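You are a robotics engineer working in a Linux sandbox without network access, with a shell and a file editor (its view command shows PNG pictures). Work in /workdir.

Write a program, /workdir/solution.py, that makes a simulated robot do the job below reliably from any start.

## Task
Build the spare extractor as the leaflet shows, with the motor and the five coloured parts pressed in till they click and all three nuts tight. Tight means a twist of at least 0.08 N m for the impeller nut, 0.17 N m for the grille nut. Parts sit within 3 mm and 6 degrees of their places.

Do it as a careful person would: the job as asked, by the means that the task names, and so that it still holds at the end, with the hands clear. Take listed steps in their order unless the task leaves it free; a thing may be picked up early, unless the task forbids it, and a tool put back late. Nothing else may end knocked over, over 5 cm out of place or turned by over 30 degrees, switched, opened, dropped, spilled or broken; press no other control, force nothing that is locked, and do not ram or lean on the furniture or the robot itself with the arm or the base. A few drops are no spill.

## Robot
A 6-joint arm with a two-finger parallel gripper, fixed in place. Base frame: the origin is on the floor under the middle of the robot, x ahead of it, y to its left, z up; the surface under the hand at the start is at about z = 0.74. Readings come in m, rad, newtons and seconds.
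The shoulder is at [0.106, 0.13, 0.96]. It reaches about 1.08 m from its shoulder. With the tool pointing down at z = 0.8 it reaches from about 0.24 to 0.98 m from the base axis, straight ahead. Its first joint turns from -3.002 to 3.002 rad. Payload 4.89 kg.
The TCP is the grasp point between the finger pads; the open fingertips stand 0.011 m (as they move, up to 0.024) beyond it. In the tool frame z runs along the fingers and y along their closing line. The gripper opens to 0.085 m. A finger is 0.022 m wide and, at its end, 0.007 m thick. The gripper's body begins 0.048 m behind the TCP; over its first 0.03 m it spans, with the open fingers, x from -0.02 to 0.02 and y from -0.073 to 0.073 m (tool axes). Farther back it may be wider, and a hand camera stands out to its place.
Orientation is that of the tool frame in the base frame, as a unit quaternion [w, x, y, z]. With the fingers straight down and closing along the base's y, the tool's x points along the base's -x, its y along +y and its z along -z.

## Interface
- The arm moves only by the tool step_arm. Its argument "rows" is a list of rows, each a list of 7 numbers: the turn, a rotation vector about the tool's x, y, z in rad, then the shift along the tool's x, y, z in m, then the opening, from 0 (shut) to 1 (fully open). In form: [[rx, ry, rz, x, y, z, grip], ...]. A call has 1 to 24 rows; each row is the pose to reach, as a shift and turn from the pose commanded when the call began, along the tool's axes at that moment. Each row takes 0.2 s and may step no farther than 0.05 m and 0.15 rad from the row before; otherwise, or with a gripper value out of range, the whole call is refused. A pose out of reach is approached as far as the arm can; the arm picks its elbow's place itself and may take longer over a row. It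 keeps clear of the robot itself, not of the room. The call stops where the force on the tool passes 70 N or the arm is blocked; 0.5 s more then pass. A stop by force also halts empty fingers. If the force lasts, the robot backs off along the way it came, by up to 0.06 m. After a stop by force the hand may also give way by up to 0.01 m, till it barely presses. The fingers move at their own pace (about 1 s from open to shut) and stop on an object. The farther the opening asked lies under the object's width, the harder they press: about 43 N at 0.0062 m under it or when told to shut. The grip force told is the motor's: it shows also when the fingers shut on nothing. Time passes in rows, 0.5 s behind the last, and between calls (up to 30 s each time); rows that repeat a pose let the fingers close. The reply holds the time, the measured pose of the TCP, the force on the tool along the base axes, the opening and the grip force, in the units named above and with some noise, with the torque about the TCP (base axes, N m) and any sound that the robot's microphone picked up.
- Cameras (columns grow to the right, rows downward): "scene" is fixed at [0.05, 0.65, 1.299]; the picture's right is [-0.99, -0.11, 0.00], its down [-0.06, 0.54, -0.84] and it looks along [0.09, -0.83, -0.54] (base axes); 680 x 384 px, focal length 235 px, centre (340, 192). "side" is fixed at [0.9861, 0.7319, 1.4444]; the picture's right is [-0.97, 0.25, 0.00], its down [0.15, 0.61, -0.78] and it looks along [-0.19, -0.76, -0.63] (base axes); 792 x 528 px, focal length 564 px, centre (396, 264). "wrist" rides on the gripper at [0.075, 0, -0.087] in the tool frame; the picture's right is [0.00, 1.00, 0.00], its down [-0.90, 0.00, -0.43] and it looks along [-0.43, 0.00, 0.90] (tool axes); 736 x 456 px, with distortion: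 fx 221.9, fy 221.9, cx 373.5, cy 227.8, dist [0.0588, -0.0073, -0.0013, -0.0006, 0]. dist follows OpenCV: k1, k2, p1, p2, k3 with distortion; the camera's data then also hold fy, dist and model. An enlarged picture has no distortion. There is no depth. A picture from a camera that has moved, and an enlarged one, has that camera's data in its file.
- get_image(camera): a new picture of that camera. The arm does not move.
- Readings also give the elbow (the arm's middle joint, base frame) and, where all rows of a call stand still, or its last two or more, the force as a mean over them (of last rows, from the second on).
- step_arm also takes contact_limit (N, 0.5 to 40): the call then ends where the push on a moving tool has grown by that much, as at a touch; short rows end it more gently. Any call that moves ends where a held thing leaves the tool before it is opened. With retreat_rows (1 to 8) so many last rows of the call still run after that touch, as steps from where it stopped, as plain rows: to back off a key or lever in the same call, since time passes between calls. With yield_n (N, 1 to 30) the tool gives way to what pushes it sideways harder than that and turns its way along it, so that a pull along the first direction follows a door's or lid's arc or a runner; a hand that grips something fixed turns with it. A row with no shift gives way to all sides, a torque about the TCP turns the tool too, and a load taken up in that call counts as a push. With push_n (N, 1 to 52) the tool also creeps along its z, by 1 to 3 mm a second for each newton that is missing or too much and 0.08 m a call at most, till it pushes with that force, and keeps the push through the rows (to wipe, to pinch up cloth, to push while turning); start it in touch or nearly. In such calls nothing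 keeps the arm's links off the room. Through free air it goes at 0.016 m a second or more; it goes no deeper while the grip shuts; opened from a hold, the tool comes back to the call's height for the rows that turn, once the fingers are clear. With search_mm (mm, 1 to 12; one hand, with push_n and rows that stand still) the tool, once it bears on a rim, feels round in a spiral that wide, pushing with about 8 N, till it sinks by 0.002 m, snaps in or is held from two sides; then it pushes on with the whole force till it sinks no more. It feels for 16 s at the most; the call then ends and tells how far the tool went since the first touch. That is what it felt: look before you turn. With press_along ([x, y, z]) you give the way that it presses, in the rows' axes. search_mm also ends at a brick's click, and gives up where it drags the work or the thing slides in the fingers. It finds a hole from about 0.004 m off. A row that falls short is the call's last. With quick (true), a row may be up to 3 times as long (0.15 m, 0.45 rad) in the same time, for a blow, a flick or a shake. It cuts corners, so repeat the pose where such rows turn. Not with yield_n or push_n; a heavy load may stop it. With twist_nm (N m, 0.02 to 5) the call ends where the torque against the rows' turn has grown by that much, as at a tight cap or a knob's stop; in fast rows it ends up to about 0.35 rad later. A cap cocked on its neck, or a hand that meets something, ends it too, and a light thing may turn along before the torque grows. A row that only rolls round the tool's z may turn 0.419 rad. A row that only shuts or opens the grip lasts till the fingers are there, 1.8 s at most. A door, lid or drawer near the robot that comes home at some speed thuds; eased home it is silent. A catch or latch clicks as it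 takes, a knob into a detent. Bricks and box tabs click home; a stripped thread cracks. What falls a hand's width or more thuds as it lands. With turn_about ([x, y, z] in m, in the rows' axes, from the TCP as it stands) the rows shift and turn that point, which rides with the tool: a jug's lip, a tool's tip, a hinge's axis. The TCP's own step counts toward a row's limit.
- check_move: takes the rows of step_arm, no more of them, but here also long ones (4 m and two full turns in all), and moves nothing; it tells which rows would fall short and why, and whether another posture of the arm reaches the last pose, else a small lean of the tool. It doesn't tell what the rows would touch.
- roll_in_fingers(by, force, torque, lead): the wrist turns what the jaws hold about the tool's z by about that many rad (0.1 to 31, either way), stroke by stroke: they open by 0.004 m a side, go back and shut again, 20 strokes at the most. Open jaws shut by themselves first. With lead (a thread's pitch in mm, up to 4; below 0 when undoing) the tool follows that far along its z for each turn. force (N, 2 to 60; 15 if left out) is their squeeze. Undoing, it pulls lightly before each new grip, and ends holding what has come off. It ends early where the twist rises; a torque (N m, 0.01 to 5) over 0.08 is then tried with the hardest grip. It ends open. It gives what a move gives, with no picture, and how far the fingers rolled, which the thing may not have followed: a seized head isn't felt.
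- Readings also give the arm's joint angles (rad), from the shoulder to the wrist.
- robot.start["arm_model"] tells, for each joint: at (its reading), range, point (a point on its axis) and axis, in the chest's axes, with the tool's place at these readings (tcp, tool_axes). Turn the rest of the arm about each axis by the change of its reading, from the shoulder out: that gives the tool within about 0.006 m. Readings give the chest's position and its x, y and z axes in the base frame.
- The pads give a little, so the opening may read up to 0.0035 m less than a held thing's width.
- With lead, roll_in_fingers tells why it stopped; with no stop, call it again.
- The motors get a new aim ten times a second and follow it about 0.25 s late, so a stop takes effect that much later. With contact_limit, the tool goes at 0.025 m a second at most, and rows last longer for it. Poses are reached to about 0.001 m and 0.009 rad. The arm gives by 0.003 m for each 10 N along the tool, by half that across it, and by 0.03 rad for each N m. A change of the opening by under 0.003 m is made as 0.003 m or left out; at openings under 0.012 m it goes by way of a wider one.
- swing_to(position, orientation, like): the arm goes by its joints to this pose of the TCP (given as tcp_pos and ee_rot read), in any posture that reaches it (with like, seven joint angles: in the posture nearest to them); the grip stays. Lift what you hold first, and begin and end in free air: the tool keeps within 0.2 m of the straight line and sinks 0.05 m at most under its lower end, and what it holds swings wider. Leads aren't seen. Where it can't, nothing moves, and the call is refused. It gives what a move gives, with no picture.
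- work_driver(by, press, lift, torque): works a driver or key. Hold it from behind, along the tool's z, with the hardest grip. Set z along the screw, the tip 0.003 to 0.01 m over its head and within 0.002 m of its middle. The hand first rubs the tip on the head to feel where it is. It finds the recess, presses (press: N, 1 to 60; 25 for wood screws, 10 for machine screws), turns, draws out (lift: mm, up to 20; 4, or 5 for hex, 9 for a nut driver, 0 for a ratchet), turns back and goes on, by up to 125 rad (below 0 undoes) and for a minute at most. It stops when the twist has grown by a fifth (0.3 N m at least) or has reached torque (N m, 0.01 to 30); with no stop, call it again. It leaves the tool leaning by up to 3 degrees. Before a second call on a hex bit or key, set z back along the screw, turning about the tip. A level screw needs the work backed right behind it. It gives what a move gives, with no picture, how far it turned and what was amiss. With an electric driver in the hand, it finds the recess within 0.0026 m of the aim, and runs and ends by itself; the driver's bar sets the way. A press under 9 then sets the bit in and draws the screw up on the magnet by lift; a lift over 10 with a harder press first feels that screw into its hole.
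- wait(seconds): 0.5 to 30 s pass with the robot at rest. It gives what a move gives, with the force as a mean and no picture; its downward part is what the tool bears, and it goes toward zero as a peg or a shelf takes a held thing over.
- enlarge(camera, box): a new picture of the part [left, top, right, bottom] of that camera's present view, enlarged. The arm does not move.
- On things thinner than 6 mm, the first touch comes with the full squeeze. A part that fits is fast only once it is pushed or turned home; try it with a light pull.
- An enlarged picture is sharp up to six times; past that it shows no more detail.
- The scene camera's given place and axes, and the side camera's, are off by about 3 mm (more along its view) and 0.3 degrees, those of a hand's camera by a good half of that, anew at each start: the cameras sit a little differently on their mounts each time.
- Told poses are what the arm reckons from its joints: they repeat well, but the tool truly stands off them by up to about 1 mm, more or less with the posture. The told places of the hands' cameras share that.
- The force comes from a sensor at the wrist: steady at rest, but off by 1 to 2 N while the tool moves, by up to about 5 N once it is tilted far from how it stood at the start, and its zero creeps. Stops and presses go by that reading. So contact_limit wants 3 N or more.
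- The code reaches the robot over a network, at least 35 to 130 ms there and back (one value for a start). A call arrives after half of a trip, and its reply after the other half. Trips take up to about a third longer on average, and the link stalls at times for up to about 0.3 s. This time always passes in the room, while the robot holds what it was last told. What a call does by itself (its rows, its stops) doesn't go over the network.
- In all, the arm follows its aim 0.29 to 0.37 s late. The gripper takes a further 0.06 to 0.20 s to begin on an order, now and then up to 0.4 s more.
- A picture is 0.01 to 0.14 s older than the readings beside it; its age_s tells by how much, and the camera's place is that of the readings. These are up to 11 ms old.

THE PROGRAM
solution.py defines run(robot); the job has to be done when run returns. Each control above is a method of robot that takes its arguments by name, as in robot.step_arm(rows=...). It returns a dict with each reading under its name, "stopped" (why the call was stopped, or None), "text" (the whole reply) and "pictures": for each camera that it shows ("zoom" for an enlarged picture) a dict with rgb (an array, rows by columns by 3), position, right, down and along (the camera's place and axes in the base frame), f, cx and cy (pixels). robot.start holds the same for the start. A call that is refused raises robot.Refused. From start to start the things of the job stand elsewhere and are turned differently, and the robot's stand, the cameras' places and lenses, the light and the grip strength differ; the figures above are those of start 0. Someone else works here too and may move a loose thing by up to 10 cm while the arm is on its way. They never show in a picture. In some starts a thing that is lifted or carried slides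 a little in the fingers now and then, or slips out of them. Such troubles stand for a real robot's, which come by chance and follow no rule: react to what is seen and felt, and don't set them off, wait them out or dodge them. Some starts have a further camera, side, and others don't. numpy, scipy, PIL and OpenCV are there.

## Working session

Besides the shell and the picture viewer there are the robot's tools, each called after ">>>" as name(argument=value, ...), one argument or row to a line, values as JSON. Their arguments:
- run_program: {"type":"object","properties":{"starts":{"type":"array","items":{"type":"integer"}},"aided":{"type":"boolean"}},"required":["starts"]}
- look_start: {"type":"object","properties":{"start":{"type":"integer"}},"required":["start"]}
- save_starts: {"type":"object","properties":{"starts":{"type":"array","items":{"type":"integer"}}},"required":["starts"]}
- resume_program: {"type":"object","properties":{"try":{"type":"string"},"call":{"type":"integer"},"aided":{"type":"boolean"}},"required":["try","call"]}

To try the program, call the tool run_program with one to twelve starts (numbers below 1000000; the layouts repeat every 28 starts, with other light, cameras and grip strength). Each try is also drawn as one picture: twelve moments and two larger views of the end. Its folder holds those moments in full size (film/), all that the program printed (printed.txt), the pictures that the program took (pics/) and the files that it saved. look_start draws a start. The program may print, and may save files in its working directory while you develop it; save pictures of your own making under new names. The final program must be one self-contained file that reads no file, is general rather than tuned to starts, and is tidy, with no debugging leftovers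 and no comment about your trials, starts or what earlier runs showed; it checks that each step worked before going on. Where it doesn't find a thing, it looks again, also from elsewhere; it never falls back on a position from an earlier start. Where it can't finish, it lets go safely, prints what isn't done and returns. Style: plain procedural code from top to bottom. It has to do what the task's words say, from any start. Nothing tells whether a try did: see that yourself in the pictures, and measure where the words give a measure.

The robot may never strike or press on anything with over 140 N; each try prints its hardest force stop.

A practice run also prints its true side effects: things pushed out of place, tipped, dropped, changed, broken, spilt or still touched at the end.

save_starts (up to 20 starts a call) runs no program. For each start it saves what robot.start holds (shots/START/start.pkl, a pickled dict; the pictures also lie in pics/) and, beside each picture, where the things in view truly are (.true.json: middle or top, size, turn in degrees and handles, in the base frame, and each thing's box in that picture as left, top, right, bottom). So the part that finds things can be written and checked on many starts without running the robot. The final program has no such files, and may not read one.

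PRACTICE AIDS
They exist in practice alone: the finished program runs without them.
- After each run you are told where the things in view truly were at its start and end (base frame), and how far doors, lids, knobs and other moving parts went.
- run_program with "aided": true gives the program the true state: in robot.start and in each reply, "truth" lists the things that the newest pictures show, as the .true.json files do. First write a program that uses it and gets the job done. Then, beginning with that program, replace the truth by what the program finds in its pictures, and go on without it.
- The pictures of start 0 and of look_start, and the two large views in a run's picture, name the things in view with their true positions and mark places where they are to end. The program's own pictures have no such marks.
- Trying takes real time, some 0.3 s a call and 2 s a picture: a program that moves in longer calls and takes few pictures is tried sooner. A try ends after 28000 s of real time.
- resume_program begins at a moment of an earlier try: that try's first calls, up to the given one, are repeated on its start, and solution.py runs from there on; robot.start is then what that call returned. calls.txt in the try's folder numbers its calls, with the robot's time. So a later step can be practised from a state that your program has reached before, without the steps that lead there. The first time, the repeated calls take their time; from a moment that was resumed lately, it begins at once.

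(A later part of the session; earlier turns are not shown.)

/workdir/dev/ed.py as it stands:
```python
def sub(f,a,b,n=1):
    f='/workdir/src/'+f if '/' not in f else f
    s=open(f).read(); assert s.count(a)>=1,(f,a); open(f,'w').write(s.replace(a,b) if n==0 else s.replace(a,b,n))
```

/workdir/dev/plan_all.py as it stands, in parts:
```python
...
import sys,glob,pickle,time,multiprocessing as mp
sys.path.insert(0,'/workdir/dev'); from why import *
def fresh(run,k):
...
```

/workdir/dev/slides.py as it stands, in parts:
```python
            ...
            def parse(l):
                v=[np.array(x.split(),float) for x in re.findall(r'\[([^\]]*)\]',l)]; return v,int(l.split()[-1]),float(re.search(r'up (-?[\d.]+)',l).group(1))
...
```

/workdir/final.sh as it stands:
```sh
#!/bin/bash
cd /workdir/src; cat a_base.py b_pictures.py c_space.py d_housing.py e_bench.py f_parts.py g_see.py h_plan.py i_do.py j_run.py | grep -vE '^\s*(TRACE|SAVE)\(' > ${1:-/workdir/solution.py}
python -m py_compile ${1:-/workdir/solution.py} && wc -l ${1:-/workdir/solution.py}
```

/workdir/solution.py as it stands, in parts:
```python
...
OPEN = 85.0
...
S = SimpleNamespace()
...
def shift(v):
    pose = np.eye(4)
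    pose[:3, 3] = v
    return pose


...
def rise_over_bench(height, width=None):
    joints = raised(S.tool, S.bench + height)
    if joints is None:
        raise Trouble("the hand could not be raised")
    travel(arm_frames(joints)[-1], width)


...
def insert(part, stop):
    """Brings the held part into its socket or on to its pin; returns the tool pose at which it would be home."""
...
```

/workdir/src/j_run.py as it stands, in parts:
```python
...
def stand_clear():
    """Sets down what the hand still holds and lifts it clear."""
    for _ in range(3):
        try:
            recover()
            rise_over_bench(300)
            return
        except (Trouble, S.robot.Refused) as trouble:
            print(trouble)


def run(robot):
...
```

```bash
cd /workdir; cut -c1-160 runs/044_start127/trace.txt | grep -vE 'HEARD|roll |STOPPED the twist| (touch|top|seat|inhand) ' | head -70
```

```text
4 identify impeller nut q 0.90 sup 0.90 like 1.00 out 0.00 seen 1.00 up 0.00 grain 0.14 err [ 0.29 -0.4   0.04] 0.50
10 hover impeller nut q 0.86 sup 0.86 like 1.00 out 0.00 seen 1.00 up 0.00 grain 0.12 err [ 0.92 -1.03 -0.02] [-0.63  0.63  0.  ]
14 grip impeller nut 25.30 26 [ 0.4 -0.9  2.1]
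23 setdown impeller nut 0.53
28 identify second grille nut q 0.69 sup 0.70 like 1.00 out 0.01 seen 1.00 up -0.00 grain 0.14 err None 0.50
31 hover second grille nut q 0.37 sup 0.37 like 1.00 out 0.00 seen 1.00 up 0.00 grain 0.12 err None [-0.2  -0.23 -0.  ]
35 grip second grille nut 23.20 24 [-0.4 -1.4  2. ]
42 setdown second grille nut -0.46
47 identify impeller nut q 0.98 sup 0.98 like 1.00 out 0.00 seen 1.00 up -1.00 grain 0.19 err None 0.50
50 identify impeller nut q 0.97 sup 0.97 like 1.00 out 0.00 seen 1.00 up -1.00 grain 0.13 err None 0.51
50 move impeller nut 0.00 -0.71 26 40 None [ 0.  0. 32.] [ 0.  0. 24.]
52 hover impeller nut q 0.99 sup 0.99 like 1.00 out 0.00 seen 1.00 up -1.00 grain 0.12 err None [0.37 0.75 0.  ]
56 grip impeller nut 25.60 26 [-0.5 -1.1  1. ]
62 setdown impeller nut -0.41
67 identify impeller nut q 0.34 sup 0.43 like 0.90 out 0.16 seen 1.00 up -0.00 grain 0.14 err [-3.61 -7.45  0.04] 0.50
68 identify impeller nut q 0.86 sup 0.86 like 1.00 out 0.00 seen 1.00 up 0.00 grain 0.14 err [ 0.13 -1.11  0.04] 0.50
69 identify impeller nut q 0.86 sup 0.86 like 1.00 out 0.00 seen 1.00 up 0.00 grain 0.14 err [ 0.14 -1.11  0.04] 0.50
69 move impeller nut 0.00 -0.71 26 40 None [ 0.  0. 32.] [ 0.  0. 24.]
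71 hover impeller nut q 0.85 sup 0.85 like 1.00 out 0.00 seen 1.00 up -0.00 grain 0.12 err [-0.51 -0.94 -0.07] [ 0.64 -0.18  0.  ]
77 grip impeller nut 25.30 26 [-0.7  0.2 -1. ]
83 setdown impeller nut 0.24
88 identify impeller nut q 0.80 sup 0.80 like 1.00 out 0.00 seen 1.00 up 1.00 grain 0.14 err [-0.63 -0.76 -0.52] 0.50
88 move impeller nut 0.00 -1.00 26 40 (0, 0, 32) [ 0.  0. 32.] [ 0.  0. 24.]
94 hover impeller nut q 0.81 sup 0.81 like 1.00 out 0.00 seen 1.00 up 1.00 grain 0.12 err [-0.75 -0.42 -0.51] [ 0.12 -0.34 -0.  ]
98 grip impeller nut 25.30 26 [-0.2 -0.1 -0.1]
107 insert impeller nut 0 0 4.62 [ 0.17 -0.43] [-0.4 -0.3  0. ]
128 pressed impeller nut 0.31 False
131 identify grille q 0.89 sup 0.89 like 1.00 out 0.00 seen 0.90 up 1.00 grain 1.03 err [-0.13 -1.05 -0.52] 0.45
131 move grille 0.00 -1.00 48 62 (0, 0, 0) [ 0.  0. 32.] [ 0.  0. 24.]
134 hover grille q 0.68 sup 0.90 like 0.76 out 0.00 seen 0.88 up 1.00 grain 0.74 err [ 0.12 -0.81 -0.66] [-0.25 -0.24  0.  ]
138 grip grille 48.10 48 [ 0.1  0.5 -0.5]
149 insert grille 0 0 -0.49 [ 0.26 -0.56] [-1.7 -0.1 -1.8]
158 pressed grille -0.20 False
162 identify first grille nut q 0.99 sup 1.00 like 1.00 out 0.01 seen 1.00 up 1.00 grain 0.14 err [-0.04 -0.15 -0.02] 0.50
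162 move first grille nut 0.00 -1.00 24 38 (-76.0, 0, 33) [ 0.  0. 60.] [ 0.  0. 24.]
168 hover first grille nut q 0.86 sup 0.95 like 1.00 out 0.14 seen 1.00 up 1.00 grain 0.14 err [-0.2  -0.4  -0.13] [0.16 0.25 0.  ]
172 grip first grille nut 23.20 24 [ 0.   0.5 -0.6]
182 insert first grille nut 0 0 5.52 [-0.2  0.4] [-0.6  0.8  0. ]
204 pressed first grille nut 0.14 False
207 identify second grille nut q 0.88 sup 0.95 like 1.00 out 0.10 seen 1.00 up -1.00 grain 0.19 err [-1.26  0.19 -0.02] 0.50
210 identify second grille nut q 0.86 sup 0.93 like 1.00 out 0.11 seen 1.00 up -1.00 grain 0.13 err [-0.93  0.09 -0.02] 0.50
210 move second grille nut 0.00 -0.71 24 38 None [ 0.  0. 32.] [ 0.  0. 36.]
213 hover second grille nut q 0.86 sup 0.96 like 1.00 out 0.15 seen 1.00 up -1.00 grain 0.12 err [-1.71  0.34 -0.06] [ 0.77 -0.25  0.  ]
219 grip second grille nut 23.20 24 [-0.5  0.2 -1. ]
226 setdown second grille nut -0.45
231 identify second grille nut q 0.74 sup 0.83 like 1.00 out 0.15 seen 1.00 up 0.00 grain 0.14 err [-0.51 -0.66  0.03] 0.50
231 move second grille nut 0.00 -0.71 24 38 None [ 0.  0. 32.] [ 0.  0. 28.]
236 hover second grille nut q 0.73 sup 0.91 like 1.00 out 0.28 seen 1.00 up 0.00 grain 0.12 err [-1.01  0.22 -0.16] [ 0.5  -0.88  0.  ]
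241 grip second grille nut 23.60 24 [ 0.   0.7 -1.1]
250 setdown second grille nut 0.20
255 identify second grille nut q 0.93 sup 0.99 like 1.00 out 0.08 seen 1.00 up 1.00 grain 0.14 err [-0.58  0.05 -0.02] 0.50
255 move second grille nut 0.00 -1.00 24 38 (76.0, 0, 33) [ 0.  0. 32.] [ 0.  0. 24.]
260 hover second grille nut q 0.97 sup 0.97 like 1.00 out 0.00 seen 1.00 up 1.00 grain 0.12 err [-0.68 -0.27 -0.15] [0.1  0.32 0.  ]
266 grip second grille nut 23.60 24 [-0.2 -0.5 -1. ]
274 insert second grille nut 0 0 5.86 [-0.29  0.05] [-0.1 -0.6 -0.7]
298 pressed second grille nut -0.16 False
```

```bash
cd /workdir; rm -rf src_v5; cp -r src src_v5; ./final.sh; awk 'length>120{print FILENAME": "FNR": "length}' solution.py; grep -nE 'TRACE|SAVE|pickle|open\(|truth|print\(' solution.py; python -m pyflakes solution.py 2>&1 | head; python - <<'E'
import ast,re
s=open('/workdir/solution.py').read(); t=ast.parse(s)
for n in t.body:
    if isinstance(n,ast.FunctionDef):
        if len(re.findall(r'\b'+n.name+r'\b',s))<2: print('unused function',n.name)
        st={x.id for x in ast.walk(n) if isinstance(x,ast.Name) and isinstance(x.ctx,ast.Store)}|{a.arg for a in n.args.args}
        ld={x.id for x in ast.walk(n) if isinstance(x,ast.Name) and isinstance(x.ctx,ast.Load)}
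        u=st-ld-{'_'}
        if u: print(n.name,u)
    elif isinstance(n,ast.Assign):
        for x in ast.walk(n.targets[0]):
            if isinstance(x,ast.Name) and len(re.findall(r'\b'+x.id+r'\b',s))<2: print('unused const',x.id)
E
cat src/d_housing.py src/e_bench.py
```

```text
1885 /workdir/solution.py
1809:            print(trouble)
1855:            print(trouble)
1872:            print(trouble)
1882:        print(trouble)
1885:    print("Not done: " + ", ".join(missing) if missing else "The extractor is built.")
python3.13: No module named pyflakes
unused function run


# ---------------------------------------------------------------- the housing

def loop(points):
    """Points of a closed curve with the directions along it."""
    return points, unit(np.roll(points, -1, 0) - np.roll(points, 1, 0))


def rectangle(half_x, half_y, z, count, x=0.0, y=0.0, inset=3.0):
    """Points on the sides of a rectangle, anticlockwise from above, with the directions along them."""
    points, tangents = [], []
    for quarter in range(4):
        out, along = heading(quarter * math.pi / 2), heading((quarter + 1) * math.pi / 2)
        depth, length = (half_x, half_y) if quarter % 2 == 0 else (half_y, half_x)
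        points.append([x, y, z] + out * depth + np.outer(np.linspace(inset - length, length - inset, count), along))
        tangents.append(np.tile(along, (count, 1)))
    return np.vstack(points), np.vstack(tangents)


def housing_outline(pic, pose):
    """Where the dark sockets and the bench meet the white plate in this picture; dark lies on the left."""
    eye = apply(invert(pose), pic.pose[:3, 3])
    curves = []
    for x, y, half_x, half_y, wall in SOCKETS:
        for grow, sense, inset in ((wall, 1, 2.5), (0, -1, 5.0)):
            if half_y is None:
                points, tangents = loop(circle(half_x + grow, 0, 20, x, y))
            else:
                points, tangents = rectangle(half_x + grow, half_y + grow, 0, 7, x, y, inset)
            turned_away = np.sum(np.cross(sense * tangents, Z) * (eye - points), 1) < 0
            curves.append((points + np.outer(turned_away, Z * SOCKET_HEIGHT), sense * tangents))
    points, tangents = rectangle(PLATE_HALF, PLATE_HALF, 0, 18)
    return tuple(np.vstack(v) for v in zip(*curves, (points, -tangents)))


def housing_solids():
    rows = [solid(-PLATE_HEIGHT, -3.5, 22, 104, x=side * 82) for side in (-1, 1)]
    rows += [solid(0, 47, 5, x=side * STUD_X) for side in (-1, 1)]
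    rows += [solid(-6, 0, PLATE_HALF, PLATE_HALF, bore=47), solid(-45, 0, 51, bore=47),
             solid(0, 7, 55.5, bore=52.5), solid(-42, -13, 47)]
    return rows + [solid(0, SOCKET_HEIGHT, a + wall, b and b + wall, x, y) for x, y, a, b, wall in SOCKETS]


def band_pass(image):
    """Keeps detail of the sockets' size, at half the resolution."""
    return (cv2.GaussianBlur(image, (0, 0), 1.7) - cv2.GaussianBlur(image, (0, 0), 7))[::2, ::2].copy()


def housing_template(yaw, step):
    """Lightness of the housing on the bench, seen from above."""
    line = np.arange(-150, 151, step)
    x, y = np.meshgrid(line, line)
    x, y = x * math.cos(yaw) + y * math.sin(yaw), y * math.cos(yaw) - x * math.sin(yaw)
    image = np.zeros(x.shape, np.float32)
    image[(abs(x) < PLATE_HALF) & (abs(y) < PLATE_HALF)] = 0.55
    image[np.hypot(x, y) < 47] = 0.05
    for cx, cy, a, b, wall in SOCKETS:
        image[(abs(x - cx) < a + wall) & (abs(y - cy) < (b or a) + wall)] = -0.4
    return band_pass(image)[8:-8, 8:-8]


def housing_guesses(pics, step=3.0):
    """The likeliest poses of the housing in these pictures, best first."""
    yaws = np.arange(0, 360, 7.5) * DEG
    templates = [housing_template(yaw, step) for yaw in yaws]
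    guesses = []
    for pic in pics:
        points, pixels, rgb = plan_view(pic, shift([*S.base[:2], S.bench + PLATE_HEIGHT]), 1110, step)
        image = band_pass(lightness(rgb))
        scores = np.array([cv2.matchTemplate(image, template, cv2.TM_CCOEFF_NORMED) for template in templates])
        edge, size = len(templates[0]) // 2, scores.shape[1]
        points, pixels = (v[::2, ::2][edge:edge + size, edge:edge + size] for v in (points, pixels))
        radius = np.linalg.norm((points - S.base)[..., :2], axis=-1)
        best = np.where(in_picture(pic, pixels, 10) & (radius > 300) & (radius < 1000), scores.max(0), -1)
        for _ in range(3):
            at = np.unravel_index(best.argmax(), best.shape)
            guesses.append((best[at], shift(points[at]) @ turn(Z * yaws[scores[:, at[0], at[1]].argmax()])))
            best[np.linalg.norm(points - points[at], axis=-1) < 150] = -1
    distinct = []
    for _, pose in sorted(guesses, key=lambda guess: -guess[0]):
        if all(gap_between(pose, other)[0] > 100 for other in distinct):
            distinct.append(pose)
    return distinct


def fit_housing(pics, pose, reaches, spread=(20, 20, 2, 0, 0, 0.1), calibrate=False, more=()):
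    screens = pack([*more, *((part.pose, part.solids) for part in S.parts if part.found and part is not S.held)])
    return fit_outline(pics, housing_outline, "dark", pose, spread, reaches, screens, calibrate=calibrate)


def find_housing():
    """Finds the housing roughly; returns the overview that showed it."""
    pics = [picture_from(data, name == "wrist") for name, data in S.robot.start["pictures"].items()]
    tried = []
    rise_over_bench(400, OPEN)
    for _ in range(5):
        guesses = [pose for pose in housing_guesses(pics) if all(gap_between(pose, old)[0] > 100 for old in tried)]
        tried += guesses[:1]
        out = (tried[-1][:3, 3] - S.base) * [1, 1, 0]
        go_and_view(S.base * [1, 1, 0] + unit(out) * min(600, np.linalg.norm(out)) + Z * S.bench, 500)
        pic = wide_picture()
        guess = housing_guesses([pic])[0]
        fits = [fit_housing([pic], guess @ turn(Z * angle), (10, 5, 3)) for angle in (0, math.pi)]
        best = max(fits, key=lambda fit: fit.support)
        if best.support > 0.45 and best.share > 0.4:
            S.housing = best.pose
            return pic
        pics = [pic, picture_from(note(S.robot.get_image(camera="scene"))["pictures"]["scene"], False)]
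    raise Trouble("the housing was not found")


def feel_plate():
    """The height of the plate's top, felt with the fingertips between the sockets."""
    solids, yaw = obstacles(), rotation_of(S.housing)[2]
    for place, spin in itertools.product(((31, -72, 0), (-30, -76, 0), (10, 76, 0)), (math.pi, 0)):
        tool = shift(apply(S.housing, place) + Z * fingertip(0)) @ pointing_down(yaw + spin)
        if min(room_at(shift(Z * lift) @ tool, 0, solids) for lift in (6, 40)) > 3:
            travel(shift(Z * 40) @ tool, 0)
            follow(straight(shift(Z * 7) @ tool))
            felt = touch_down(shift(Z * -7) @ tool)
            height = S.tool[2, 3] - fingertip(0)
            follow(straight(shift(Z * 40) @ tool))
            if felt and abs(height - S.housing[2, 3]) < 5:
                return height
    raise Trouble("the plate could not be felt")


def measure_housing():
    """Fits the housing, and the hand camera's mount with it, to pictures from all round and a touch."""
    middle = S.housing[:3, 3]
    out = unit((middle - S.base) * [1, 1, 0])
    side = np.cross(Z, out)
    pics = []
    for spin, distance, direction in ((-160, 250, -Z + 0.2 * out), (-85, 170, -Z), (0, 190, -Z + 0.9 * out),
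                                      (0, 165, -Z), (70, 190, -Z + 0.3 * out - 0.6 * side), (160, 170, -Z)):
        if go_and_view(middle, distance, directions=[unit(direction)], spins=(spin - 8, spin, spin + 8)):
            pics.append(close_picture(middle, 105))
    S.housing = fit_housing(pics, S.housing, (6, 4, 2)).pose
    S.housing[2, 3] = feel_plate()
    fit = fit_housing(pics, S.housing, (4, 2.5, 1.5, 1), (20, 20, 0, 0, 0, 0.1), calibrate=True)
    if len(pics) < 3 or fit.support < 0.5:
        raise Trouble("the housing could not be measured")
    S.housing, S.bench = fit.pose, fit.pose[2, 3] - PLATE_HEIGHT


# ---------------------------------------------------------------- the bench and the leaflet

def flat_view(pic, centre, height, half, step):
    """A picture laid flat at a height over the bench; seen tells where neither the hand nor the housing is."""
    origin = shift([centre[0], centre[1], S.bench + height] - S.housing[:3, 3]) @ S.housing
    points, pixels, rgb = plan_view(pic, origin, half, step)
    free = np.ones(pic.rgb.shape[:2], np.uint8)
    hand = hand_spheres(pic.width)
    centres = apply(pic.tool, hand[:, :3])
    for pixel, depth, radius in zip(project(pic, centres), apply(invert(pic.pose), centres)[:, 2], hand[:, 3]):
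        if depth > 25:
            cv2.circle(free, pixel.astype(int).tolist(), int((1.35 * radius + 1) * pic.focal[0] / depth), 0, -1)
    eye = pic.pose[:3, 3]
    steep = unit(eye - points)[..., 2] > 0.42
    seen = (in_picture(pic, pixels, 2) & (sample(free, pixels) > 0) & steep).astype(np.uint8)
    view = SimpleNamespace(points=points, rgb=rgb, seen=seen, origin=origin, half=half, step=step, eye=eye)
    cover(view, S.housing, housing_solids(), 4)
    return view


def cover(view, pose, solids, margin):
    """Marks what these solids hide in a flat view as not seen."""
    eye = apply(invert(view.origin), view.eye)
    for x, y, z, half_x, half_y, half_z, radius, _ in solids:
        rim = circle(radius, 0, 16) if radius else grid((-half_x, half_x), (-half_y, half_y), [0])
        corners = apply(invert(view.origin) @ pose, np.vstack([rim + [x, y, z + dz] for dz in (-half_z, half_z)]))
        cast = eye + (corners - eye) * eye[2] / np.maximum(eye[2] - corners[:, 2:], 0.1 * eye[2])
        polygon = cv2.convexHull(np.round((cast[:, :2] + view.half) / view.step).astype(np.int32))
        cv2.fillConvexPoly(view.seen, polygon, 0)
        cv2.polylines(view.seen, [polygon], True, 0, max(1, round(2 * margin / view.step)))


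def like_bench(rgb):
    return np.linalg.norm(chroma(rgb) - S.bench_chroma, axis=-1) < 0.085


def map_bench(pics):
    """Finds the bench's colour and outline, and from it the room that the hand may use."""
    views = [flat_view(pic, S.housing[:3, 3], 0, 900, 4) for pic in pics]
    local = apply(invert(S.housing), views[0].points)
    around = (abs(local[..., 0]) < 260) & (local[..., 1] > -190) & (local[..., 1] < 110)
    S.bench_chroma = np.median(np.vstack([chroma(view.rgb[around & (view.seen > 0)]) for view in views]), 0)
    votes = sum(view.seen * (2.0 * like_bench(view.rgb) - 1) for view in views)
    top = cv2.morphologyEx((votes > 0).astype(np.uint8), cv2.MORPH_OPEN, np.ones((7, 7)))
    labels = cv2.connectedComponents(top | around.astype(np.uint8))[1]
    on_top = local[(labels == labels[around][0]) & (top > 0)]
    low, high = on_top.min(0), on_top.max(0)
    S.top = apply(S.housing, grid((low[0], high[0]), (low[1], high[1]), [0])[[0, 2, 3, 1]])[:, :2]
    outline = np.vstack([S.top, S.top - 300 * S.housing[:2, 1], circle(330, 0, 12, *S.base[:2])[:, :2]])
    S.room = cv2.convexHull(outline.astype(np.float32))[:, 0].astype(float)
    return local, np.clip(votes, -1, 1).astype(np.float32), views[0].step


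def find_leaflet(local, votes, step):
    """Finds the leaflet's lower edge, with bench before it and paper behind; returns it as an obstacle."""
    x, y = np.meshgrid(*[np.arange(-280, 281, step)] * 2)
    behind = (abs(local[..., 0]) < 300) & (local[..., 1] > 100) & (local[..., 1] < 450)
    best = (0.0, None)
    for yaw in np.arange(-40, 41, 2) * DEG:
        u, v = x * math.cos(yaw) + y * math.sin(yaw), y * math.cos(yaw) - x * math.sin(yaw)
        template = (1.0 * ((abs(u) < 240) & (v < 0) & (v > -25)) - ((abs(u) < 210) & (v > 0) & (v < 40))
                    + ((abs(u) > 220) & (abs(u) < 260) & (v > 0) & (v < 25)))
        score = np.where(behind, cv2.filter2D(votes, -1, (template / abs(template).sum()).astype(np.float32)), 0)
        at = np.unravel_index(score.argmax(), score.shape)
        if score[at] > best[0]:
            best = (score[at], S.housing @ shift(local[at]) @ turn(Z * yaw))
    if best[0] < 0.5:
        return None
    edge = best[1]
    return [(edge @ turn(-X * 31 * DEG), [solid(0, 325, 225, 22, y=16)]), (edge, [solid(0, 150, 225, 55, y=150)])]


def on_bench(x, y):
    return apply(S.housing, [x, y, -PLATE_HEIGHT])


def survey_room():
    """Finds the housing, the bench and the leaflet."""
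    S.lens = np.eye(4)
    pics = [find_housing()]
    S.hub = S.base + 600 * unit((S.housing[:3, 3] - S.base) * [1, 1, 0])
    leaflet = [(S.housing, [solid(-PLATE_HEIGHT, 215, 500, 200, y=320)])]
    S.fixtures = [(S.housing, housing_solids())] + leaflet
    for places in (((300, 0), (-350, 0)), ((0, 60), (-150, 90), (150, 90))):
        pics += [wide_picture() for x, y in places if go_and_view(on_bench(x, y), 420)]
        found = find_leaflet(*map_bench(pics))
        if found:
            leaflet = found
            break
    S.fixtures = [(S.housing, housing_solids())] + leaflet
    measure_housing()
    S.fixtures = [(S.housing, housing_solids())] + leaflet
```

```bash
cd /workdir; cat > /tmp/e.py <<'E'
import sys; sys.path.insert(0,'/workdir/dev')
from ed import sub
sub('j_run.py','''            rise_over_bench(300)
            return
        except (Trouble, S.robot.Refused) as trouble:
            print(trouble)
''','''            rise_over_bench(300)
            return
        except (Trouble, S.robot.Refused) as trouble:
            print(trouble)
            S.retreat, S.release = [shift(Z * 40) @ S.tool], min(OPEN, max(S.opening, S.width + 4))
''')
E
python /tmp/e.py; ./final.sh; awk 'length>120{print FILENAME": "FNR": "length}' solution.py; cp solution.py final_v1.py
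```

```text
1886 /workdir/solution.py
```

>>> run_program(
  starts=[303,305,306,307,280,281,282,283,284,286,288,292],
)

```text
start 303: the program ran to its end; ended at 851 s after 455 calls; force stops 0; side effects: none; picture: runs/045_start303/film.png
truly, at the start (base frame, m): inlet ring middle [0.686, -0.502, 0.754], turned -50.0 degrees; fan impeller middle [0.793, -0.33, 0.752], turned 40.0 degrees; fan grille middle [1.082, 0.062, 0.766], turned 172.0 degrees; timer module middle [0.477, -0.294, 0.751], turned 17.0 degrees; humidity sensor middle [0.777, -0.049, 0.749], turned 99.0 degrees; terminal block middle [0.665, -0.399, 0.748], turned -142.0 degrees; motor capacitor middle [0.891, 0.107, 0.75], turned 28.0 degrees; pilot lamp middle [0.938, 0.208, 0.747], turned -174.0 degrees; fan motor middle [0.58, -0.263, 0.76], turned -69.0 degrees; impeller nut middle [0.577, -0.392, 0.746], turned -76.0 degrees; grille nut middle [0.684, -0.138, 0.747], turned 63.0 degrees; grille nut middle [0.944, -0.057, 0.747], turned 116.0 degrees
truly, at the end (base frame, m): inlet ring middle [0.686, -0.502, 0.754], turned -50.0 degrees; fan impeller middle [0.793, -0.33, 0.752], turned 40.0 degrees; fan grille middle [1.082, 0.062, 0.766], turned 172.0 degrees; timer module middle [0.867, -0.067, 0.812], turned 44.0 degrees; humidity sensor middle [0.772, -0.161, 0.813], turned -135.0 degrees; terminal block middle [0.966, -0.168, 0.812], turned -135.0 degrees; motor capacitor middle [0.787, -0.107, 0.75], turned 152.0 degrees; pilot lamp middle [0.817, -0.11, 0.813], turned 135.0 degrees; fan motor middle [0.58, -0.263, 0.76], turned -69.0 degrees; impeller nut middle [0.577, -0.392, 0.746], turned -76.0 degrees; grille nut middle [0.684,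 -0.138, 0.747], turned 63.0 degrees; grille nut middle [0.944, -0.057, 0.747], turned 116.0 degrees
the arm was stopped: stopped in row 8: the held thing left the tool; the commanded pose is now the measured one
there is no room to take the capacitor
there is no room to take the capacitor
there is no room to take the capacitor
there is no room to take the capacitor
there is no room to take the capacitor
there is no room to take the capacitor
there is no room to take the capacitor
there is no room to take the capacitor
there is no room to take the capacitor
the capacitor could not be built in
Not done: capacitor, motor, inlet ring, impeller, impeller nut, grille, first grille nut, second grille nut

start 305: the program ran to its end; ended at 1786 s after 748 calls; force stops 0; side effects: none; picture: runs/045_start305/film.png
truly, at the start (base frame, m): inlet ring middle [0.515, -0.709, 0.754], turned 124.0 degrees; fan impeller middle [0.695, -0.485, 0.752], turned 48.0 degrees; fan grille middle [0.514, 0.074, 0.766], turned -25.0 degrees; timer module middle [0.479, -0.513, 0.751], turned -34.0 degrees; humidity sensor middle [0.591, -0.44, 0.749], turned 171.0 degrees; terminal block middle [0.586, -0.539, 0.748], turned -144.0 degrees; motor capacitor middle [0.469, -0.241, 0.75], turned 104.0 degrees; pilot lamp middle [0.428, -0.146, 0.747], turned -88.0 degrees; fan motor middle [0.433, -0.378, 0.76], turned 60.0 degrees; impeller nut middle [0.423, -0.473, 0.746], turned 97.0 degrees; grille nut middle [0.427, -0.195, 0.747], turned -128.0 degrees; grille nut middle [0.516, -0.424, 0.747], turned 125.0 degrees
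truly, at the end (base frame, m): inlet ring middle [0.58, -0.25, 0.813], turned 158.0 degrees; fan impeller middle [0.581, -0.249, 0.819], turned 60.0 degrees; fan grille middle [0.58, -0.25, 0.825], turned -90.0 degrees; timer module middle [0.51, -0.184, 0.812], turned -90.0 degrees; humidity sensor middle [0.51, -0.318, 0.813], turned -89.0 degrees; terminal block middle [0.652, -0.186, 0.813], turned -90.0 degrees; motor capacitor middle [0.648, -0.318, 0.813], turned 61.0 degrees; pilot lamp middle [0.505, -0.25, 0.813], turned 70.0 degrees; fan motor middle [0.58, -0.25, 0.8], turned -105.0 degrees; impeller nut middle [0.58, -0.25, 0.838], turned 128.0 degrees; grille nut middle [0.58, -0.174, 0.839], turned -137.0 degrees; grille nut middle [0.58, -0.326, 0.839], turned 124.0 degrees; extractor fan leaflet middle [0.903, -0.336, 0.873], turned -82.0 degrees
the arm was stopped: stopped in row 14: the held thing left the tool; the commanded pose is now the measured one
the timer has moved
The extractor is built.

start 306: the program ran to its end; ended at 1925 s after 845 calls; force stops 0; side effects: none; picture: runs/045_start306/film.png
truly, at the start (base frame, m): inlet ring middle [0.702, -0.351, 0.754], turned -56.0 degrees; fan impeller middle [0.679, -0.135, 0.752], turned 45.0 degrees; fan grille middle [1.11, 0.058, 0.766], turned -156.0 degrees; timer module middle [0.578, -0.369, 0.751], turned 6.0 degrees; humidity sensor middle [0.503, -0.465, 0.749], turned 10.0 degrees; terminal block middle [0.575, -0.169, 0.748], turned -70.0 degrees; motor capacitor middle [0.864, -0.027, 0.75], turned -45.0 degrees; pilot lamp middle [0.927, 0.142, 0.747], turned -19.0 degrees; fan motor middle [0.617, -0.238, 0.76], turned 99.0 degrees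; impeller nut middle [0.572, -0.455, 0.746], turned 173.0 degrees; grille nut middle [0.745, 0.033, 0.747], turned -158.0 degrees; grille nut middle [0.807, -0.033, 0.747], turned -104.0 degrees
truly, at the end (base frame, m): inlet ring middle [0.835, -0.198, 0.813], turned -40.0 degrees; fan impeller middle [0.835, -0.197, 0.819], turned 56.0 degrees; fan grille middle [0.834, -0.198, 0.825], turned 45.0 degrees; timer module middle [0.832, -0.102, 0.812], turned -135.0 degrees; humidity sensor middle [0.737, -0.197, 0.813], turned 45.0 degrees; terminal block middle [0.931, -0.204, 0.813], turned 44.0 degrees; motor capacitor middle [0.834, -0.294, 0.813], turned 103.0 degrees; pilot lamp middle [0.781, -0.145, 0.813], turned 118.0 degrees; fan motor middle [0.834, -0.198, 0.8], turned 93.0 degrees; impeller nut middle [0.834, -0.198, 0.838], turned -148.0 degrees; grille nut middle [0.781, -0.252, 0.839], turned 162.0 degrees; grille nut middle [0.888, -0.144, 0.839], turned -106.0 degrees; extractor fan leaflet middle [1.028, -0.453, 0.873], turned -143.0 degrees
the arm was stopped: stopped in row 14: the held thing left the tool; the commanded pose is now the measured one
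the arm was stopped: stopped in row 4: the held thing left the tool; the commanded pose is now the measured one
The extractor is built.

start 307: the program ran to its end; ended at 1474 s after 774 calls; force stops 0; side effects: none; picture: runs/045_start307/film.png
truly, at the start (base frame, m): inlet ring middle [0.077, -0.839, 0.754], turned -70.0 degrees; fan impeller middle [0.296, -0.697, 0.752], turned 2.0 degrees; fan grille middle [0.802, -0.675, 0.766], turned 101.0 degrees; timer module middle [0.331, -0.547, 0.751], turned -102.0 degrees; humidity sensor middle [0.193, -0.512, 0.749], turned -28.0 degrees; terminal block middle [0.248, -0.889, 0.748], turned -18.0 degrees; motor capacitor middle [0.455, -0.557, 0.75], turned -2.0 degrees; pilot lamp middle [0.787, -0.526, 0.747], turned 33.0 degrees; fan motor middle [0.19, -0.615, 0.76], turned -50.0 degrees; impeller nut middle [0.057, -0.519, 0.746], turned 116.0 degrees; grille nut middle [0.416, -0.47, 0.747], turned 51.0 degrees; grille nut middle [0.624, -0.556, 0.747], turned 96.0 degrees
truly, at the end (base frame, m): inlet ring middle [0.499, -0.68, 0.813], turned -93.0 degrees; fan impeller middle [0.502, -0.68, 0.819], turned 17.0 degrees; fan grille middle [0.802, -0.675, 0.766], turned 101.0 degrees; timer module middle [0.566, -0.61, 0.812], turned 0.0 degrees; humidity sensor middle [0.432, -0.61, 0.813], turned 0.0 degrees; terminal block middle [0.564, -0.752, 0.812], turned 0.0 degrees; motor capacitor middle [0.432, -0.748, 0.813], turned -177.0 degrees; pilot lamp middle [0.5, -0.605, 0.813], turned 171.0 degrees; fan motor middle [0.5, -0.68, 0.8], turned 76.0 degrees; impeller nut middle [0.057, -0.519, 0.746], turned 116.0 degrees; grille nut middle [0.416, -0.47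, 0.747], turned 51.0 degrees; grille nut middle [0.624, -0.556, 0.747], turned 96.0 degrees
the inlet ring did not go in
the arm was stopped: stopped in row 8: the held thing left the tool; the commanded pose is now the measured one
the impeller nut was not found
the impeller nut was not found
the impeller nut could not be built in
Not done: impeller nut, grille, first grille nut, second grille nut

start 280: the program ran to its end; ended at 1754 s after 729 calls; force stops 1, the hardest at 70 N; side effects: none; picture: runs/045_start280/film.png
truly, at the start (base frame, m): inlet ring middle [0.569, -0.433, 0.754], turned -34.0 degrees; fan impeller middle [0.784, -0.367, 0.752], turned -121.0 degrees; fan grille middle [1.033, 0.129, 0.766], turned -173.0 degrees; timer module middle [0.548, -0.268, 0.751], turned 18.0 degrees; humidity sensor middle [0.456, -0.256, 0.749], turned 76.0 degrees; terminal block middle [0.424, -0.371, 0.748], turned 82.0 degrees; motor capacitor middle [0.75, -0.022, 0.75], turned -153.0 degrees; pilot lamp middle [0.813, 0.07, 0.747], turned 94.0 degrees; fan motor middle [0.694, -0.224, 0.76], turned 50.0 degrees; impeller nut middle [0.558, -0.182, 0.746], turned -45.0 degrees; grille nut middle [0.658, -0.101, 0.747], turned -101.0 degrees; grille nut middle [0.907, 0.002, 0.747], turned -106.0 degrees
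truly, at the end (base frame, m): inlet ring middle [0.835, -0.127, 0.813], turned -2.0 degrees; fan impeller middle [0.834, -0.129, 0.819], turned -113.0 degrees; fan grille middle [0.835, -0.127, 0.825], turned -135.0 degrees; timer module middle [0.832, -0.031, 0.812], turned 45.0 degrees; humidity sensor middle [0.737, -0.126, 0.813], turned 45.0 degrees; terminal block middle [0.931, -0.133, 0.812], turned 45.0 degrees; motor capacitor middle [0.834, -0.224, 0.813], turned 114.0 degrees; pilot lamp middle [0.781, -0.074, 0.813], turned -149.0 degrees; fan motor middle [0.834, -0.127, 0.8], turned -139.0 degrees; impeller nut middle [0.834, -0.127, 0.838], turned -33.0 degrees; grille nut middle [0.781, -0.181, 0.839], turned -132.0 degrees; grille nut middle [0.888, -0.074, 0.839], turned -143.0 degrees; extractor fan leaflet middle [1.13, -0.252, 0.873], turned -134.0 degrees
The extractor is built.

start 281: the program ran to its end; ended at 2027 s after 874 calls; force stops 0; side effects: none; picture: runs/045_start281/film.png
truly, at the start (base frame, m): inlet ring middle [0.64, -0.532, 0.754], turned 37.0 degrees; fan impeller middle [0.731, -0.411, 0.752], turned 42.0 degrees; fan grille middle [1.09, -0.027, 0.766], turned -45.0 degrees; timer module middle [0.466, -0.38, 0.751], turned -150.0 degrees; humidity sensor middle [0.503, -0.437, 0.749], turned -73.0 degrees; terminal block middle [0.511, -0.334, 0.748], turned 109.0 degrees; motor capacitor middle [0.725, -0.103, 0.75], turned 150.0 degrees; pilot lamp middle [0.845, -0.036, 0.747], turned -156.0 degrees; fan motor middle [0.668, -0.286, 0.76], turned 53.0 degrees; impeller nut middle [0.401, -0.35, 0.746], turned 60.0 degrees; grille nut middle [0.995, 0.121, 0.747], turned -25.0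 degrees; grille nut middle [0.595, -0.168, 0.747], turned -35.0 degrees
truly, at the end (base frame, m): inlet ring middle [0.799, -0.233, 0.813], turned 62.0 degrees; fan impeller middle [0.8, -0.232, 0.819], turned 61.0 degrees; fan grille middle [0.798, -0.233, 0.825], turned 45.0 degrees; timer module middle [0.796, -0.137, 0.813], turned 45.0 degrees; humidity sensor middle [0.701, -0.232, 0.813], turned 45.0 degrees; terminal block middle [0.895, -0.239, 0.813], turned 45.0 degrees; motor capacitor middle [0.799, -0.33, 0.813], turned 86.0 degrees; pilot lamp middle [0.746, -0.18, 0.813], turned 110.0 degrees; fan motor middle [0.799, -0.234, 0.8], turned 106.0 degrees; impeller nut middle [0.799, -0.234, 0.838], turned 90.0 degrees; grille nut middle [0.853, -0.18, 0.839], turned -39.0 degrees; grille nut middle [0.745, -0.287, 0.839], turned -54.0 degrees; extractor fan leaflet middle [1.012, -0.455, 0.873], turned -130.0 degrees
the arm was stopped: stopped in row 5: the held thing left the tool; the commanded pose is now the measured one
the arm was stopped: stopped in row 4: the held thing left the tool; the commanded pose is now the measured one
the arm was stopped: stopped in row 4: the held thing left the tool; the commanded pose is now the measured one
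the arm was stopped: stopped in row 5: the held thing left the tool; the commanded pose is now the measured one
The extractor is built.

start 282: the program ran to its end; ended at 1779 s after 737 calls; force stops 0; side effects: none; picture: runs/045_start282/film.png
truly, at the start (base frame, m): inlet ring middle [0.478, -0.535, 0.754], turned -140.0 degrees; fan impeller middle [0.669, -0.35, 0.752], turned 80.0 degrees; fan grille middle [1.029, -0.021, 0.766], turned -63.0 degrees; timer module middle [0.639, -0.173, 0.751], turned -109.0 degrees; humidity sensor middle [0.541, -0.437, 0.749], turned 131.0 degrees; terminal block middle [0.58, -0.285, 0.748], turned 88.0 degrees; motor capacitor middle [0.73, -0.112, 0.75], turned -94.0 degrees; pilot lamp middle [0.868, 0.078, 0.747], turned -138.0 degrees; fan motor middle [0.578, -0.132, 0.76], turned 124.0 degrees; impeller nut middle [0.864, -0.105, 0.746], turned -65.0 degrees; grille nut middle [0.659, -0.08, 0.747], turned -14.0 degrees; grille nut middle [0.747, -0.037, 0.747], turned -97.0 degrees
truly, at the end (base frame, m): inlet ring middle [0.799, -0.234, 0.813], turned -98.0 degrees; fan impeller middle [0.799, -0.232, 0.819], turned 99.0 degrees; fan grille middle [0.799, -0.235, 0.825], turned -135.0 degrees; timer module middle [0.796, -0.137, 0.813], turned -135.0 degrees; humidity sensor middle [0.701, -0.232, 0.813], turned 45.0 degrees; terminal block middle [0.895, -0.239, 0.813], turned -135.0 degrees; motor capacitor middle [0.799, -0.33, 0.813], turned 113.0 degrees; pilot lamp middle [0.746, -0.18, 0.813], turned -142.0 degrees; fan motor middle [0.799, -0.234, 0.8], turned 87.0 degrees; impeller nut middle [0.799, -0.234, 0.838], turned -136.0 degrees; grille nut middle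 [0.853, -0.18, 0.839], turned -14.0 degrees; grille nut middle [0.745, -0.287, 0.839], turned -131.0 degrees; extractor fan leaflet middle [0.895, -0.468, 0.873], turned -130.0 degrees
The extractor is built.

start 283: the program ran to its end; ended at 2007 s after 853 calls; force stops 0; side effects: none; picture: runs/045_start283/film.png
truly, at the start (base frame, m): inlet ring middle [0.455, -0.469, 0.754], turned 95.0 degrees; fan impeller middle [0.526, -0.311, 0.752], turned 42.0 degrees; fan grille middle [1.002, 0.02, 0.766], turned -120.0 degrees; timer module middle [0.692, -0.539, 0.751], turned -35.0 degrees; terminal block middle [0.358, -0.374, 0.748], turned -36.0 degrees; motor capacitor middle [0.752, 0.082, 0.75], turned 61.0 degrees; pilot lamp middle [0.737, -0.066, 0.747], turned 72.0 degrees; fan motor middle [0.607, -0.129, 0.76], turned 96.0 degrees; impeller nut middle [0.489, -0.234, 0.746], turned -113.0 degrees; grille nut middle [0.848, -0.165, 0.747], turned -16.0 degrees; grille nut middle [0.839, -0.061, 0.747], turned 75.0 degrees
truly, at the end (base frame, m): inlet ring middle [0.728, -0.234, 0.813], turned 137.0 degrees; fan impeller middle [0.729, -0.232, 0.819], turned 52.0 degrees; fan grille middle [0.729, -0.234, 0.825], turned -135.0 degrees; timer module middle [0.725, -0.137, 0.812], turned 45.0 degrees; terminal block middle [0.824, -0.239, 0.812], turned 45.0 degrees; motor capacitor middle [0.728, -0.33, 0.813], turned 108.0 degrees; pilot lamp middle [0.675, -0.18, 0.813], turned 97.0 degrees; fan motor middle [0.728, -0.233, 0.8], turned -144.0 degrees; impeller nut middle [0.728, -0.233, 0.838], turned -92.0 degrees; grille nut middle [0.675, -0.287, 0.839], turned -108.0 degrees; grille nut middle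 [0.782, -0.18, 0.839], turned 50.0 degrees; extractor fan leaflet middle [1.003, -0.401, 0.873], turned -118.0 degrees
the arm was stopped: stopped in row 8: the held thing left the tool; the commanded pose is now the measured one
The extractor is built.

start 284: the program ran to its end; ended at 1938 s after 820 calls; force stops 1, the hardest at 70 N; side effects: none; picture: runs/045_start284/film.png
truly, at the start (base frame, m): inlet ring middle [0.686, -0.673, 0.754], turned -27.0 degrees; fan impeller middle [0.754, -0.399, 0.752], turned 113.0 degrees; fan grille middle [1.063, -0.076, 0.766], turned -133.0 degrees; timer module middle [0.647, -0.185, 0.751], turned 89.0 degrees; humidity sensor middle [0.612, -0.398, 0.749], turned 108.0 degrees; terminal block middle [0.55, -0.456, 0.748], turned -37.0 degrees; motor capacitor middle [0.865, 0.043, 0.75], turned 116.0 degrees; pilot lamp middle [1.019, 0.09, 0.747], turned 103.0 degrees; fan motor middle [0.552, -0.322, 0.76], turned 125.0 degrees; impeller nut middle [0.53, -0.575, 0.746], turned -78.0 degrees; grille nut middle [0.723, -0.175, 0.747], turned 144.0 degrees; grille nut middle [0.974, 0.058, 0.747], turned 147.0 degrees
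truly, at the end (base frame, m): inlet ring middle [0.835, -0.268, 0.813], turned -59.0 degrees; fan impeller middle [0.835, -0.267, 0.819], turned 92.0 degrees; fan grille middle [0.834, -0.269, 0.825], turned -135.0 degrees; timer module middle [0.832, -0.173, 0.812], turned -135.0 degrees; humidity sensor middle [0.737, -0.267, 0.813], turned 45.0 degrees; terminal block middle [0.931, -0.274, 0.812], turned 45.0 degrees; motor capacitor middle [0.834, -0.365, 0.812], turned -172.0 degrees; pilot lamp middle [0.781, -0.216, 0.813], turned 105.0 degrees; fan motor middle [0.834, -0.269, 0.8], turned 89.0 degrees; impeller nut middle [0.834, -0.269, 0.838], turned -105.0 degrees; grille nut middle [0.888, -0.215, 0.839], turned 142.0 degrees; grille nut middle [0.781, -0.322, 0.839], turned 106.0 degrees; extractor fan leaflet middle [1.007, -0.483, 0.873], turned -127.0 degrees
The extractor is built.

start 286: the program ran to its end; ended at 1974 s after 833 calls; force stops 0; side effects: none; picture: runs/045_start286/film.png
truly, at the start (base frame, m): inlet ring middle [0.608, -0.525, 0.754], turned -36.0 degrees; fan impeller middle [0.642, -0.336, 0.752], turned -142.0 degrees; fan grille middle [1.074, 0.067, 0.766], turned 98.0 degrees; timer module middle [0.556, -0.266, 0.751], turned 86.0 degrees; humidity sensor middle [0.822, 0.095, 0.749], turned 123.0 degrees; terminal block middle [0.724, -0.421, 0.748], turned 27.0 degrees; motor capacitor middle [0.849, 0.007, 0.75], turned 113.0 degrees; pilot lamp middle [0.887, 0.167, 0.747], turned -119.0 degrees; fan motor middle [0.742, -0.264, 0.76], turned -95.0 degrees; impeller nut middle [0.686, -0.194, 0.746], turned 114.0 degrees; grille nut middle [0.732, -0.066, 0.747], turned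 -12.0 degrees; grille nut middle [0.79, -0.052, 0.747], turned 78.0 degrees
truly, at the end (base frame, m): inlet ring middle [0.87, -0.163, 0.813], turned -6.0 degrees; fan impeller middle [0.869, -0.164, 0.819], turned -123.0 degrees; fan grille middle [0.87, -0.163, 0.825], turned 45.0 degrees; timer module middle [0.867, -0.067, 0.813], turned 44.0 degrees; humidity sensor middle [0.772, -0.161, 0.813], turned -135.0 degrees; terminal block middle [0.966, -0.169, 0.812], turned 45.0 degrees; motor capacitor middle [0.87, -0.259, 0.813], turned 110.0 degrees; pilot lamp middle [0.817, -0.11, 0.813], turned 122.0 degrees; fan motor middle [0.87, -0.163, 0.8], turned 93.0 degrees; impeller nut middle [0.87, -0.163, 0.838], turned -74.0 degrees; grille nut middle [0.816, -0.217, 0.839], turned -15.0 degrees; grille nut middle [0.923, -0.109, 0.839], turned 85.0 degrees; extractor fan leaflet middle [0.985, -0.426, 0.873], turned -127.0 degrees
the impeller nut has moved
the arm was stopped: stopped in row 4: the held thing left the tool; the commanded pose is now the measured one
the arm was stopped: stopped in row 4: the held thing left the tool; the commanded pose is now the measured one
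The extractor is built.

start 288: the program ran to its end; ended at 1895 s after 770 calls; force stops 1, the hardest at 70 N; side effects: none; picture: runs/045_start288/film.png
truly, at the start (base frame, m): inlet ring middle [0.478, -0.304, 0.754], turned -54.0 degrees; fan impeller middle [0.748, -0.481, 0.752], turned -15.0 degrees; fan grille middle [1.035, 0.047, 0.766], turned 60.0 degrees; timer module middle [0.615, -0.355, 0.751], turned -71.0 degrees; humidity sensor middle [0.81, -0.277, 0.749], turned 40.0 degrees; terminal block middle [0.614, -0.12, 0.748], turned -52.0 degrees; motor capacitor middle [1.046, 0.249, 0.75], turned -46.0 degrees; pilot lamp middle [0.721, -0.057, 0.747], turned 157.0 degrees; fan motor middle [0.679, -0.254, 0.76], turned 156.0 degrees; impeller nut middle [0.921, -0.314, 0.746], turned 50.0 degrees; grille nut middle [0.922, 0.145, 0.747], turned -175.0 degrees; grille nut middle [0.752, -0.012, 0.747], turned 4.0 degrees
truly, at the end (base frame, m): inlet ring middle [0.834, -0.127, 0.813], turned -32.0 degrees; fan impeller middle [0.836, -0.127, 0.819], turned 6.0 degrees; fan grille middle [0.835, -0.127, 0.825], turned -135.0 degrees; timer module middle [0.832, -0.031, 0.812], turned 44.0 degrees; humidity sensor middle [0.737, -0.126, 0.813], turned 45.0 degrees; terminal block middle [0.931, -0.133, 0.813], turned 45.0 degrees; motor capacitor middle [0.834, -0.224, 0.812], turned 124.0 degrees; pilot lamp middle [0.781, -0.074, 0.813], turned 113.0 degrees; fan motor middle [0.834, -0.127, 0.8], turned 121.0 degrees; impeller nut middle [0.834, -0.127, 0.838], turned 59.0 degrees; grille nut middle [0.888, -0.074, 0.839], turned 163.0 degrees; grille nut middle [0.781, -0.181, 0.839], turned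 -15.0 degrees; extractor fan leaflet middle [1.104, -0.331, 0.873], turned -135.0 degrees
The extractor is built.

start 292: the program ran to its end; ended at 1866 s after 824 calls; force stops 1, the hardest at 70 N; side effects: none; picture: runs/045_start292/film.png
truly, at the start (base frame, m): inlet ring middle [0.707, -0.585, 0.754], turned -32.0 degrees; fan impeller middle [0.49, -0.492, 0.752], turned -57.0 degrees; fan grille middle [1.053, -0.079, 0.766], turned -40.0 degrees; timer module middle [0.763, -0.058, 0.751], turned -60.0 degrees; humidity sensor middle [0.689, -0.404, 0.749], turned 66.0 degrees; terminal block middle [0.653, -0.483, 0.748], turned 101.0 degrees; motor capacitor middle [0.927, -0.017, 0.75], turned -151.0 degrees; pilot lamp middle [0.865, -0.055, 0.747], turned 42.0 degrees; fan motor middle [0.758, -0.144, 0.76], turned 54.0 degrees; impeller nut middle [0.72, -0.341, 0.746], turned 88.0 degrees; grille nut middle [0.701, -0.229, 0.747], turned 82.0 degrees; grille nut middle [0.854, 0.013, 0.747], turned 22.0 degrees
truly, at the end (base frame, m): inlet ring middle [0.87, -0.233, 0.813], turned -12.0 degrees; fan impeller middle [0.871, -0.234, 0.819], turned -20.0 degrees; fan grille middle [0.871, -0.233, 0.825], turned 45.0 degrees; timer module middle [0.867, -0.137, 0.812], turned 45.0 degrees; humidity sensor middle [0.772, -0.232, 0.813], turned -135.0 degrees; terminal block middle [0.966, -0.239, 0.812], turned -135.0 degrees; motor capacitor middle [0.87, -0.33, 0.812], turned 106.0 degrees; pilot lamp middle [0.817, -0.18, 0.813], turned -149.0 degrees; fan motor middle [0.87, -0.234, 0.8], turned 107.0 degrees; impeller nut middle [0.87, -0.234, 0.838], turned 103.0 degrees; grille nut middle [0.816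, -0.287, 0.839], turned 54.0 degrees; grille nut middle [0.923, -0.18, 0.839], turned 6.0 degrees; extractor fan leaflet middle [1.127, -0.421, 0.873], turned -151.0 degrees
the arm was stopped: out of reach
The extractor is built.
```

```bash
cd /workdir; ls runs/045_start307 runs/045_start307/film; ls runs/045_start307/pics | wc -l; ls runs/045_start307/pics | head -8; head -30 runs/045_start307/calls.txt | cut -c1-150
```

```text
runs/045_start307:
calls.txt
film
film.png
pics
printed.txt
solution.py

runs/045_start307/film:
00_0s.png
01_40s.png
02_101s.png
03_155s.png
04_224s.png
05_358s.png
06_494s.png
07_765s.png
08_900s.png
09_1051s.png
10_1297s.png
11_1474s.png
358
000_scene.json
000_scene.png
000_side.json
000_side.png
000_wrist.json
000_wrist.png
004_wrist.json
004_wrist.png
1 2.0 s step_arm
2 5.4 s step_arm
3 5.4 s get_image
4 9.1 s step_arm
5 9.2 s get_image
6 14.4 s step_arm
7 14.5 s get_image
8 20.5 s step_arm
9 26.1 s step_arm
10 28.4 s step_arm
11 28.5 s enlarge
12 32.5 s step_arm
13 32.6 s enlarge
14 37.4 s step_arm
15 37.5 s enlarge
16 39.9 s step_arm
17 40.0 s enlarge
18 43.9 s step_arm
19 44.0 s enlarge
20 48.6 s step_arm
21 48.7 s enlarge
22 55.7 s step_arm
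23 61.2 s step_arm
24 62.8 s step_arm
25 64.2 s step_arm
26 67.1 s step_arm
27 68.6 s step_arm
28 73.8 s step_arm
29 73.8 s get_image
30 74.7 s enlarge
```

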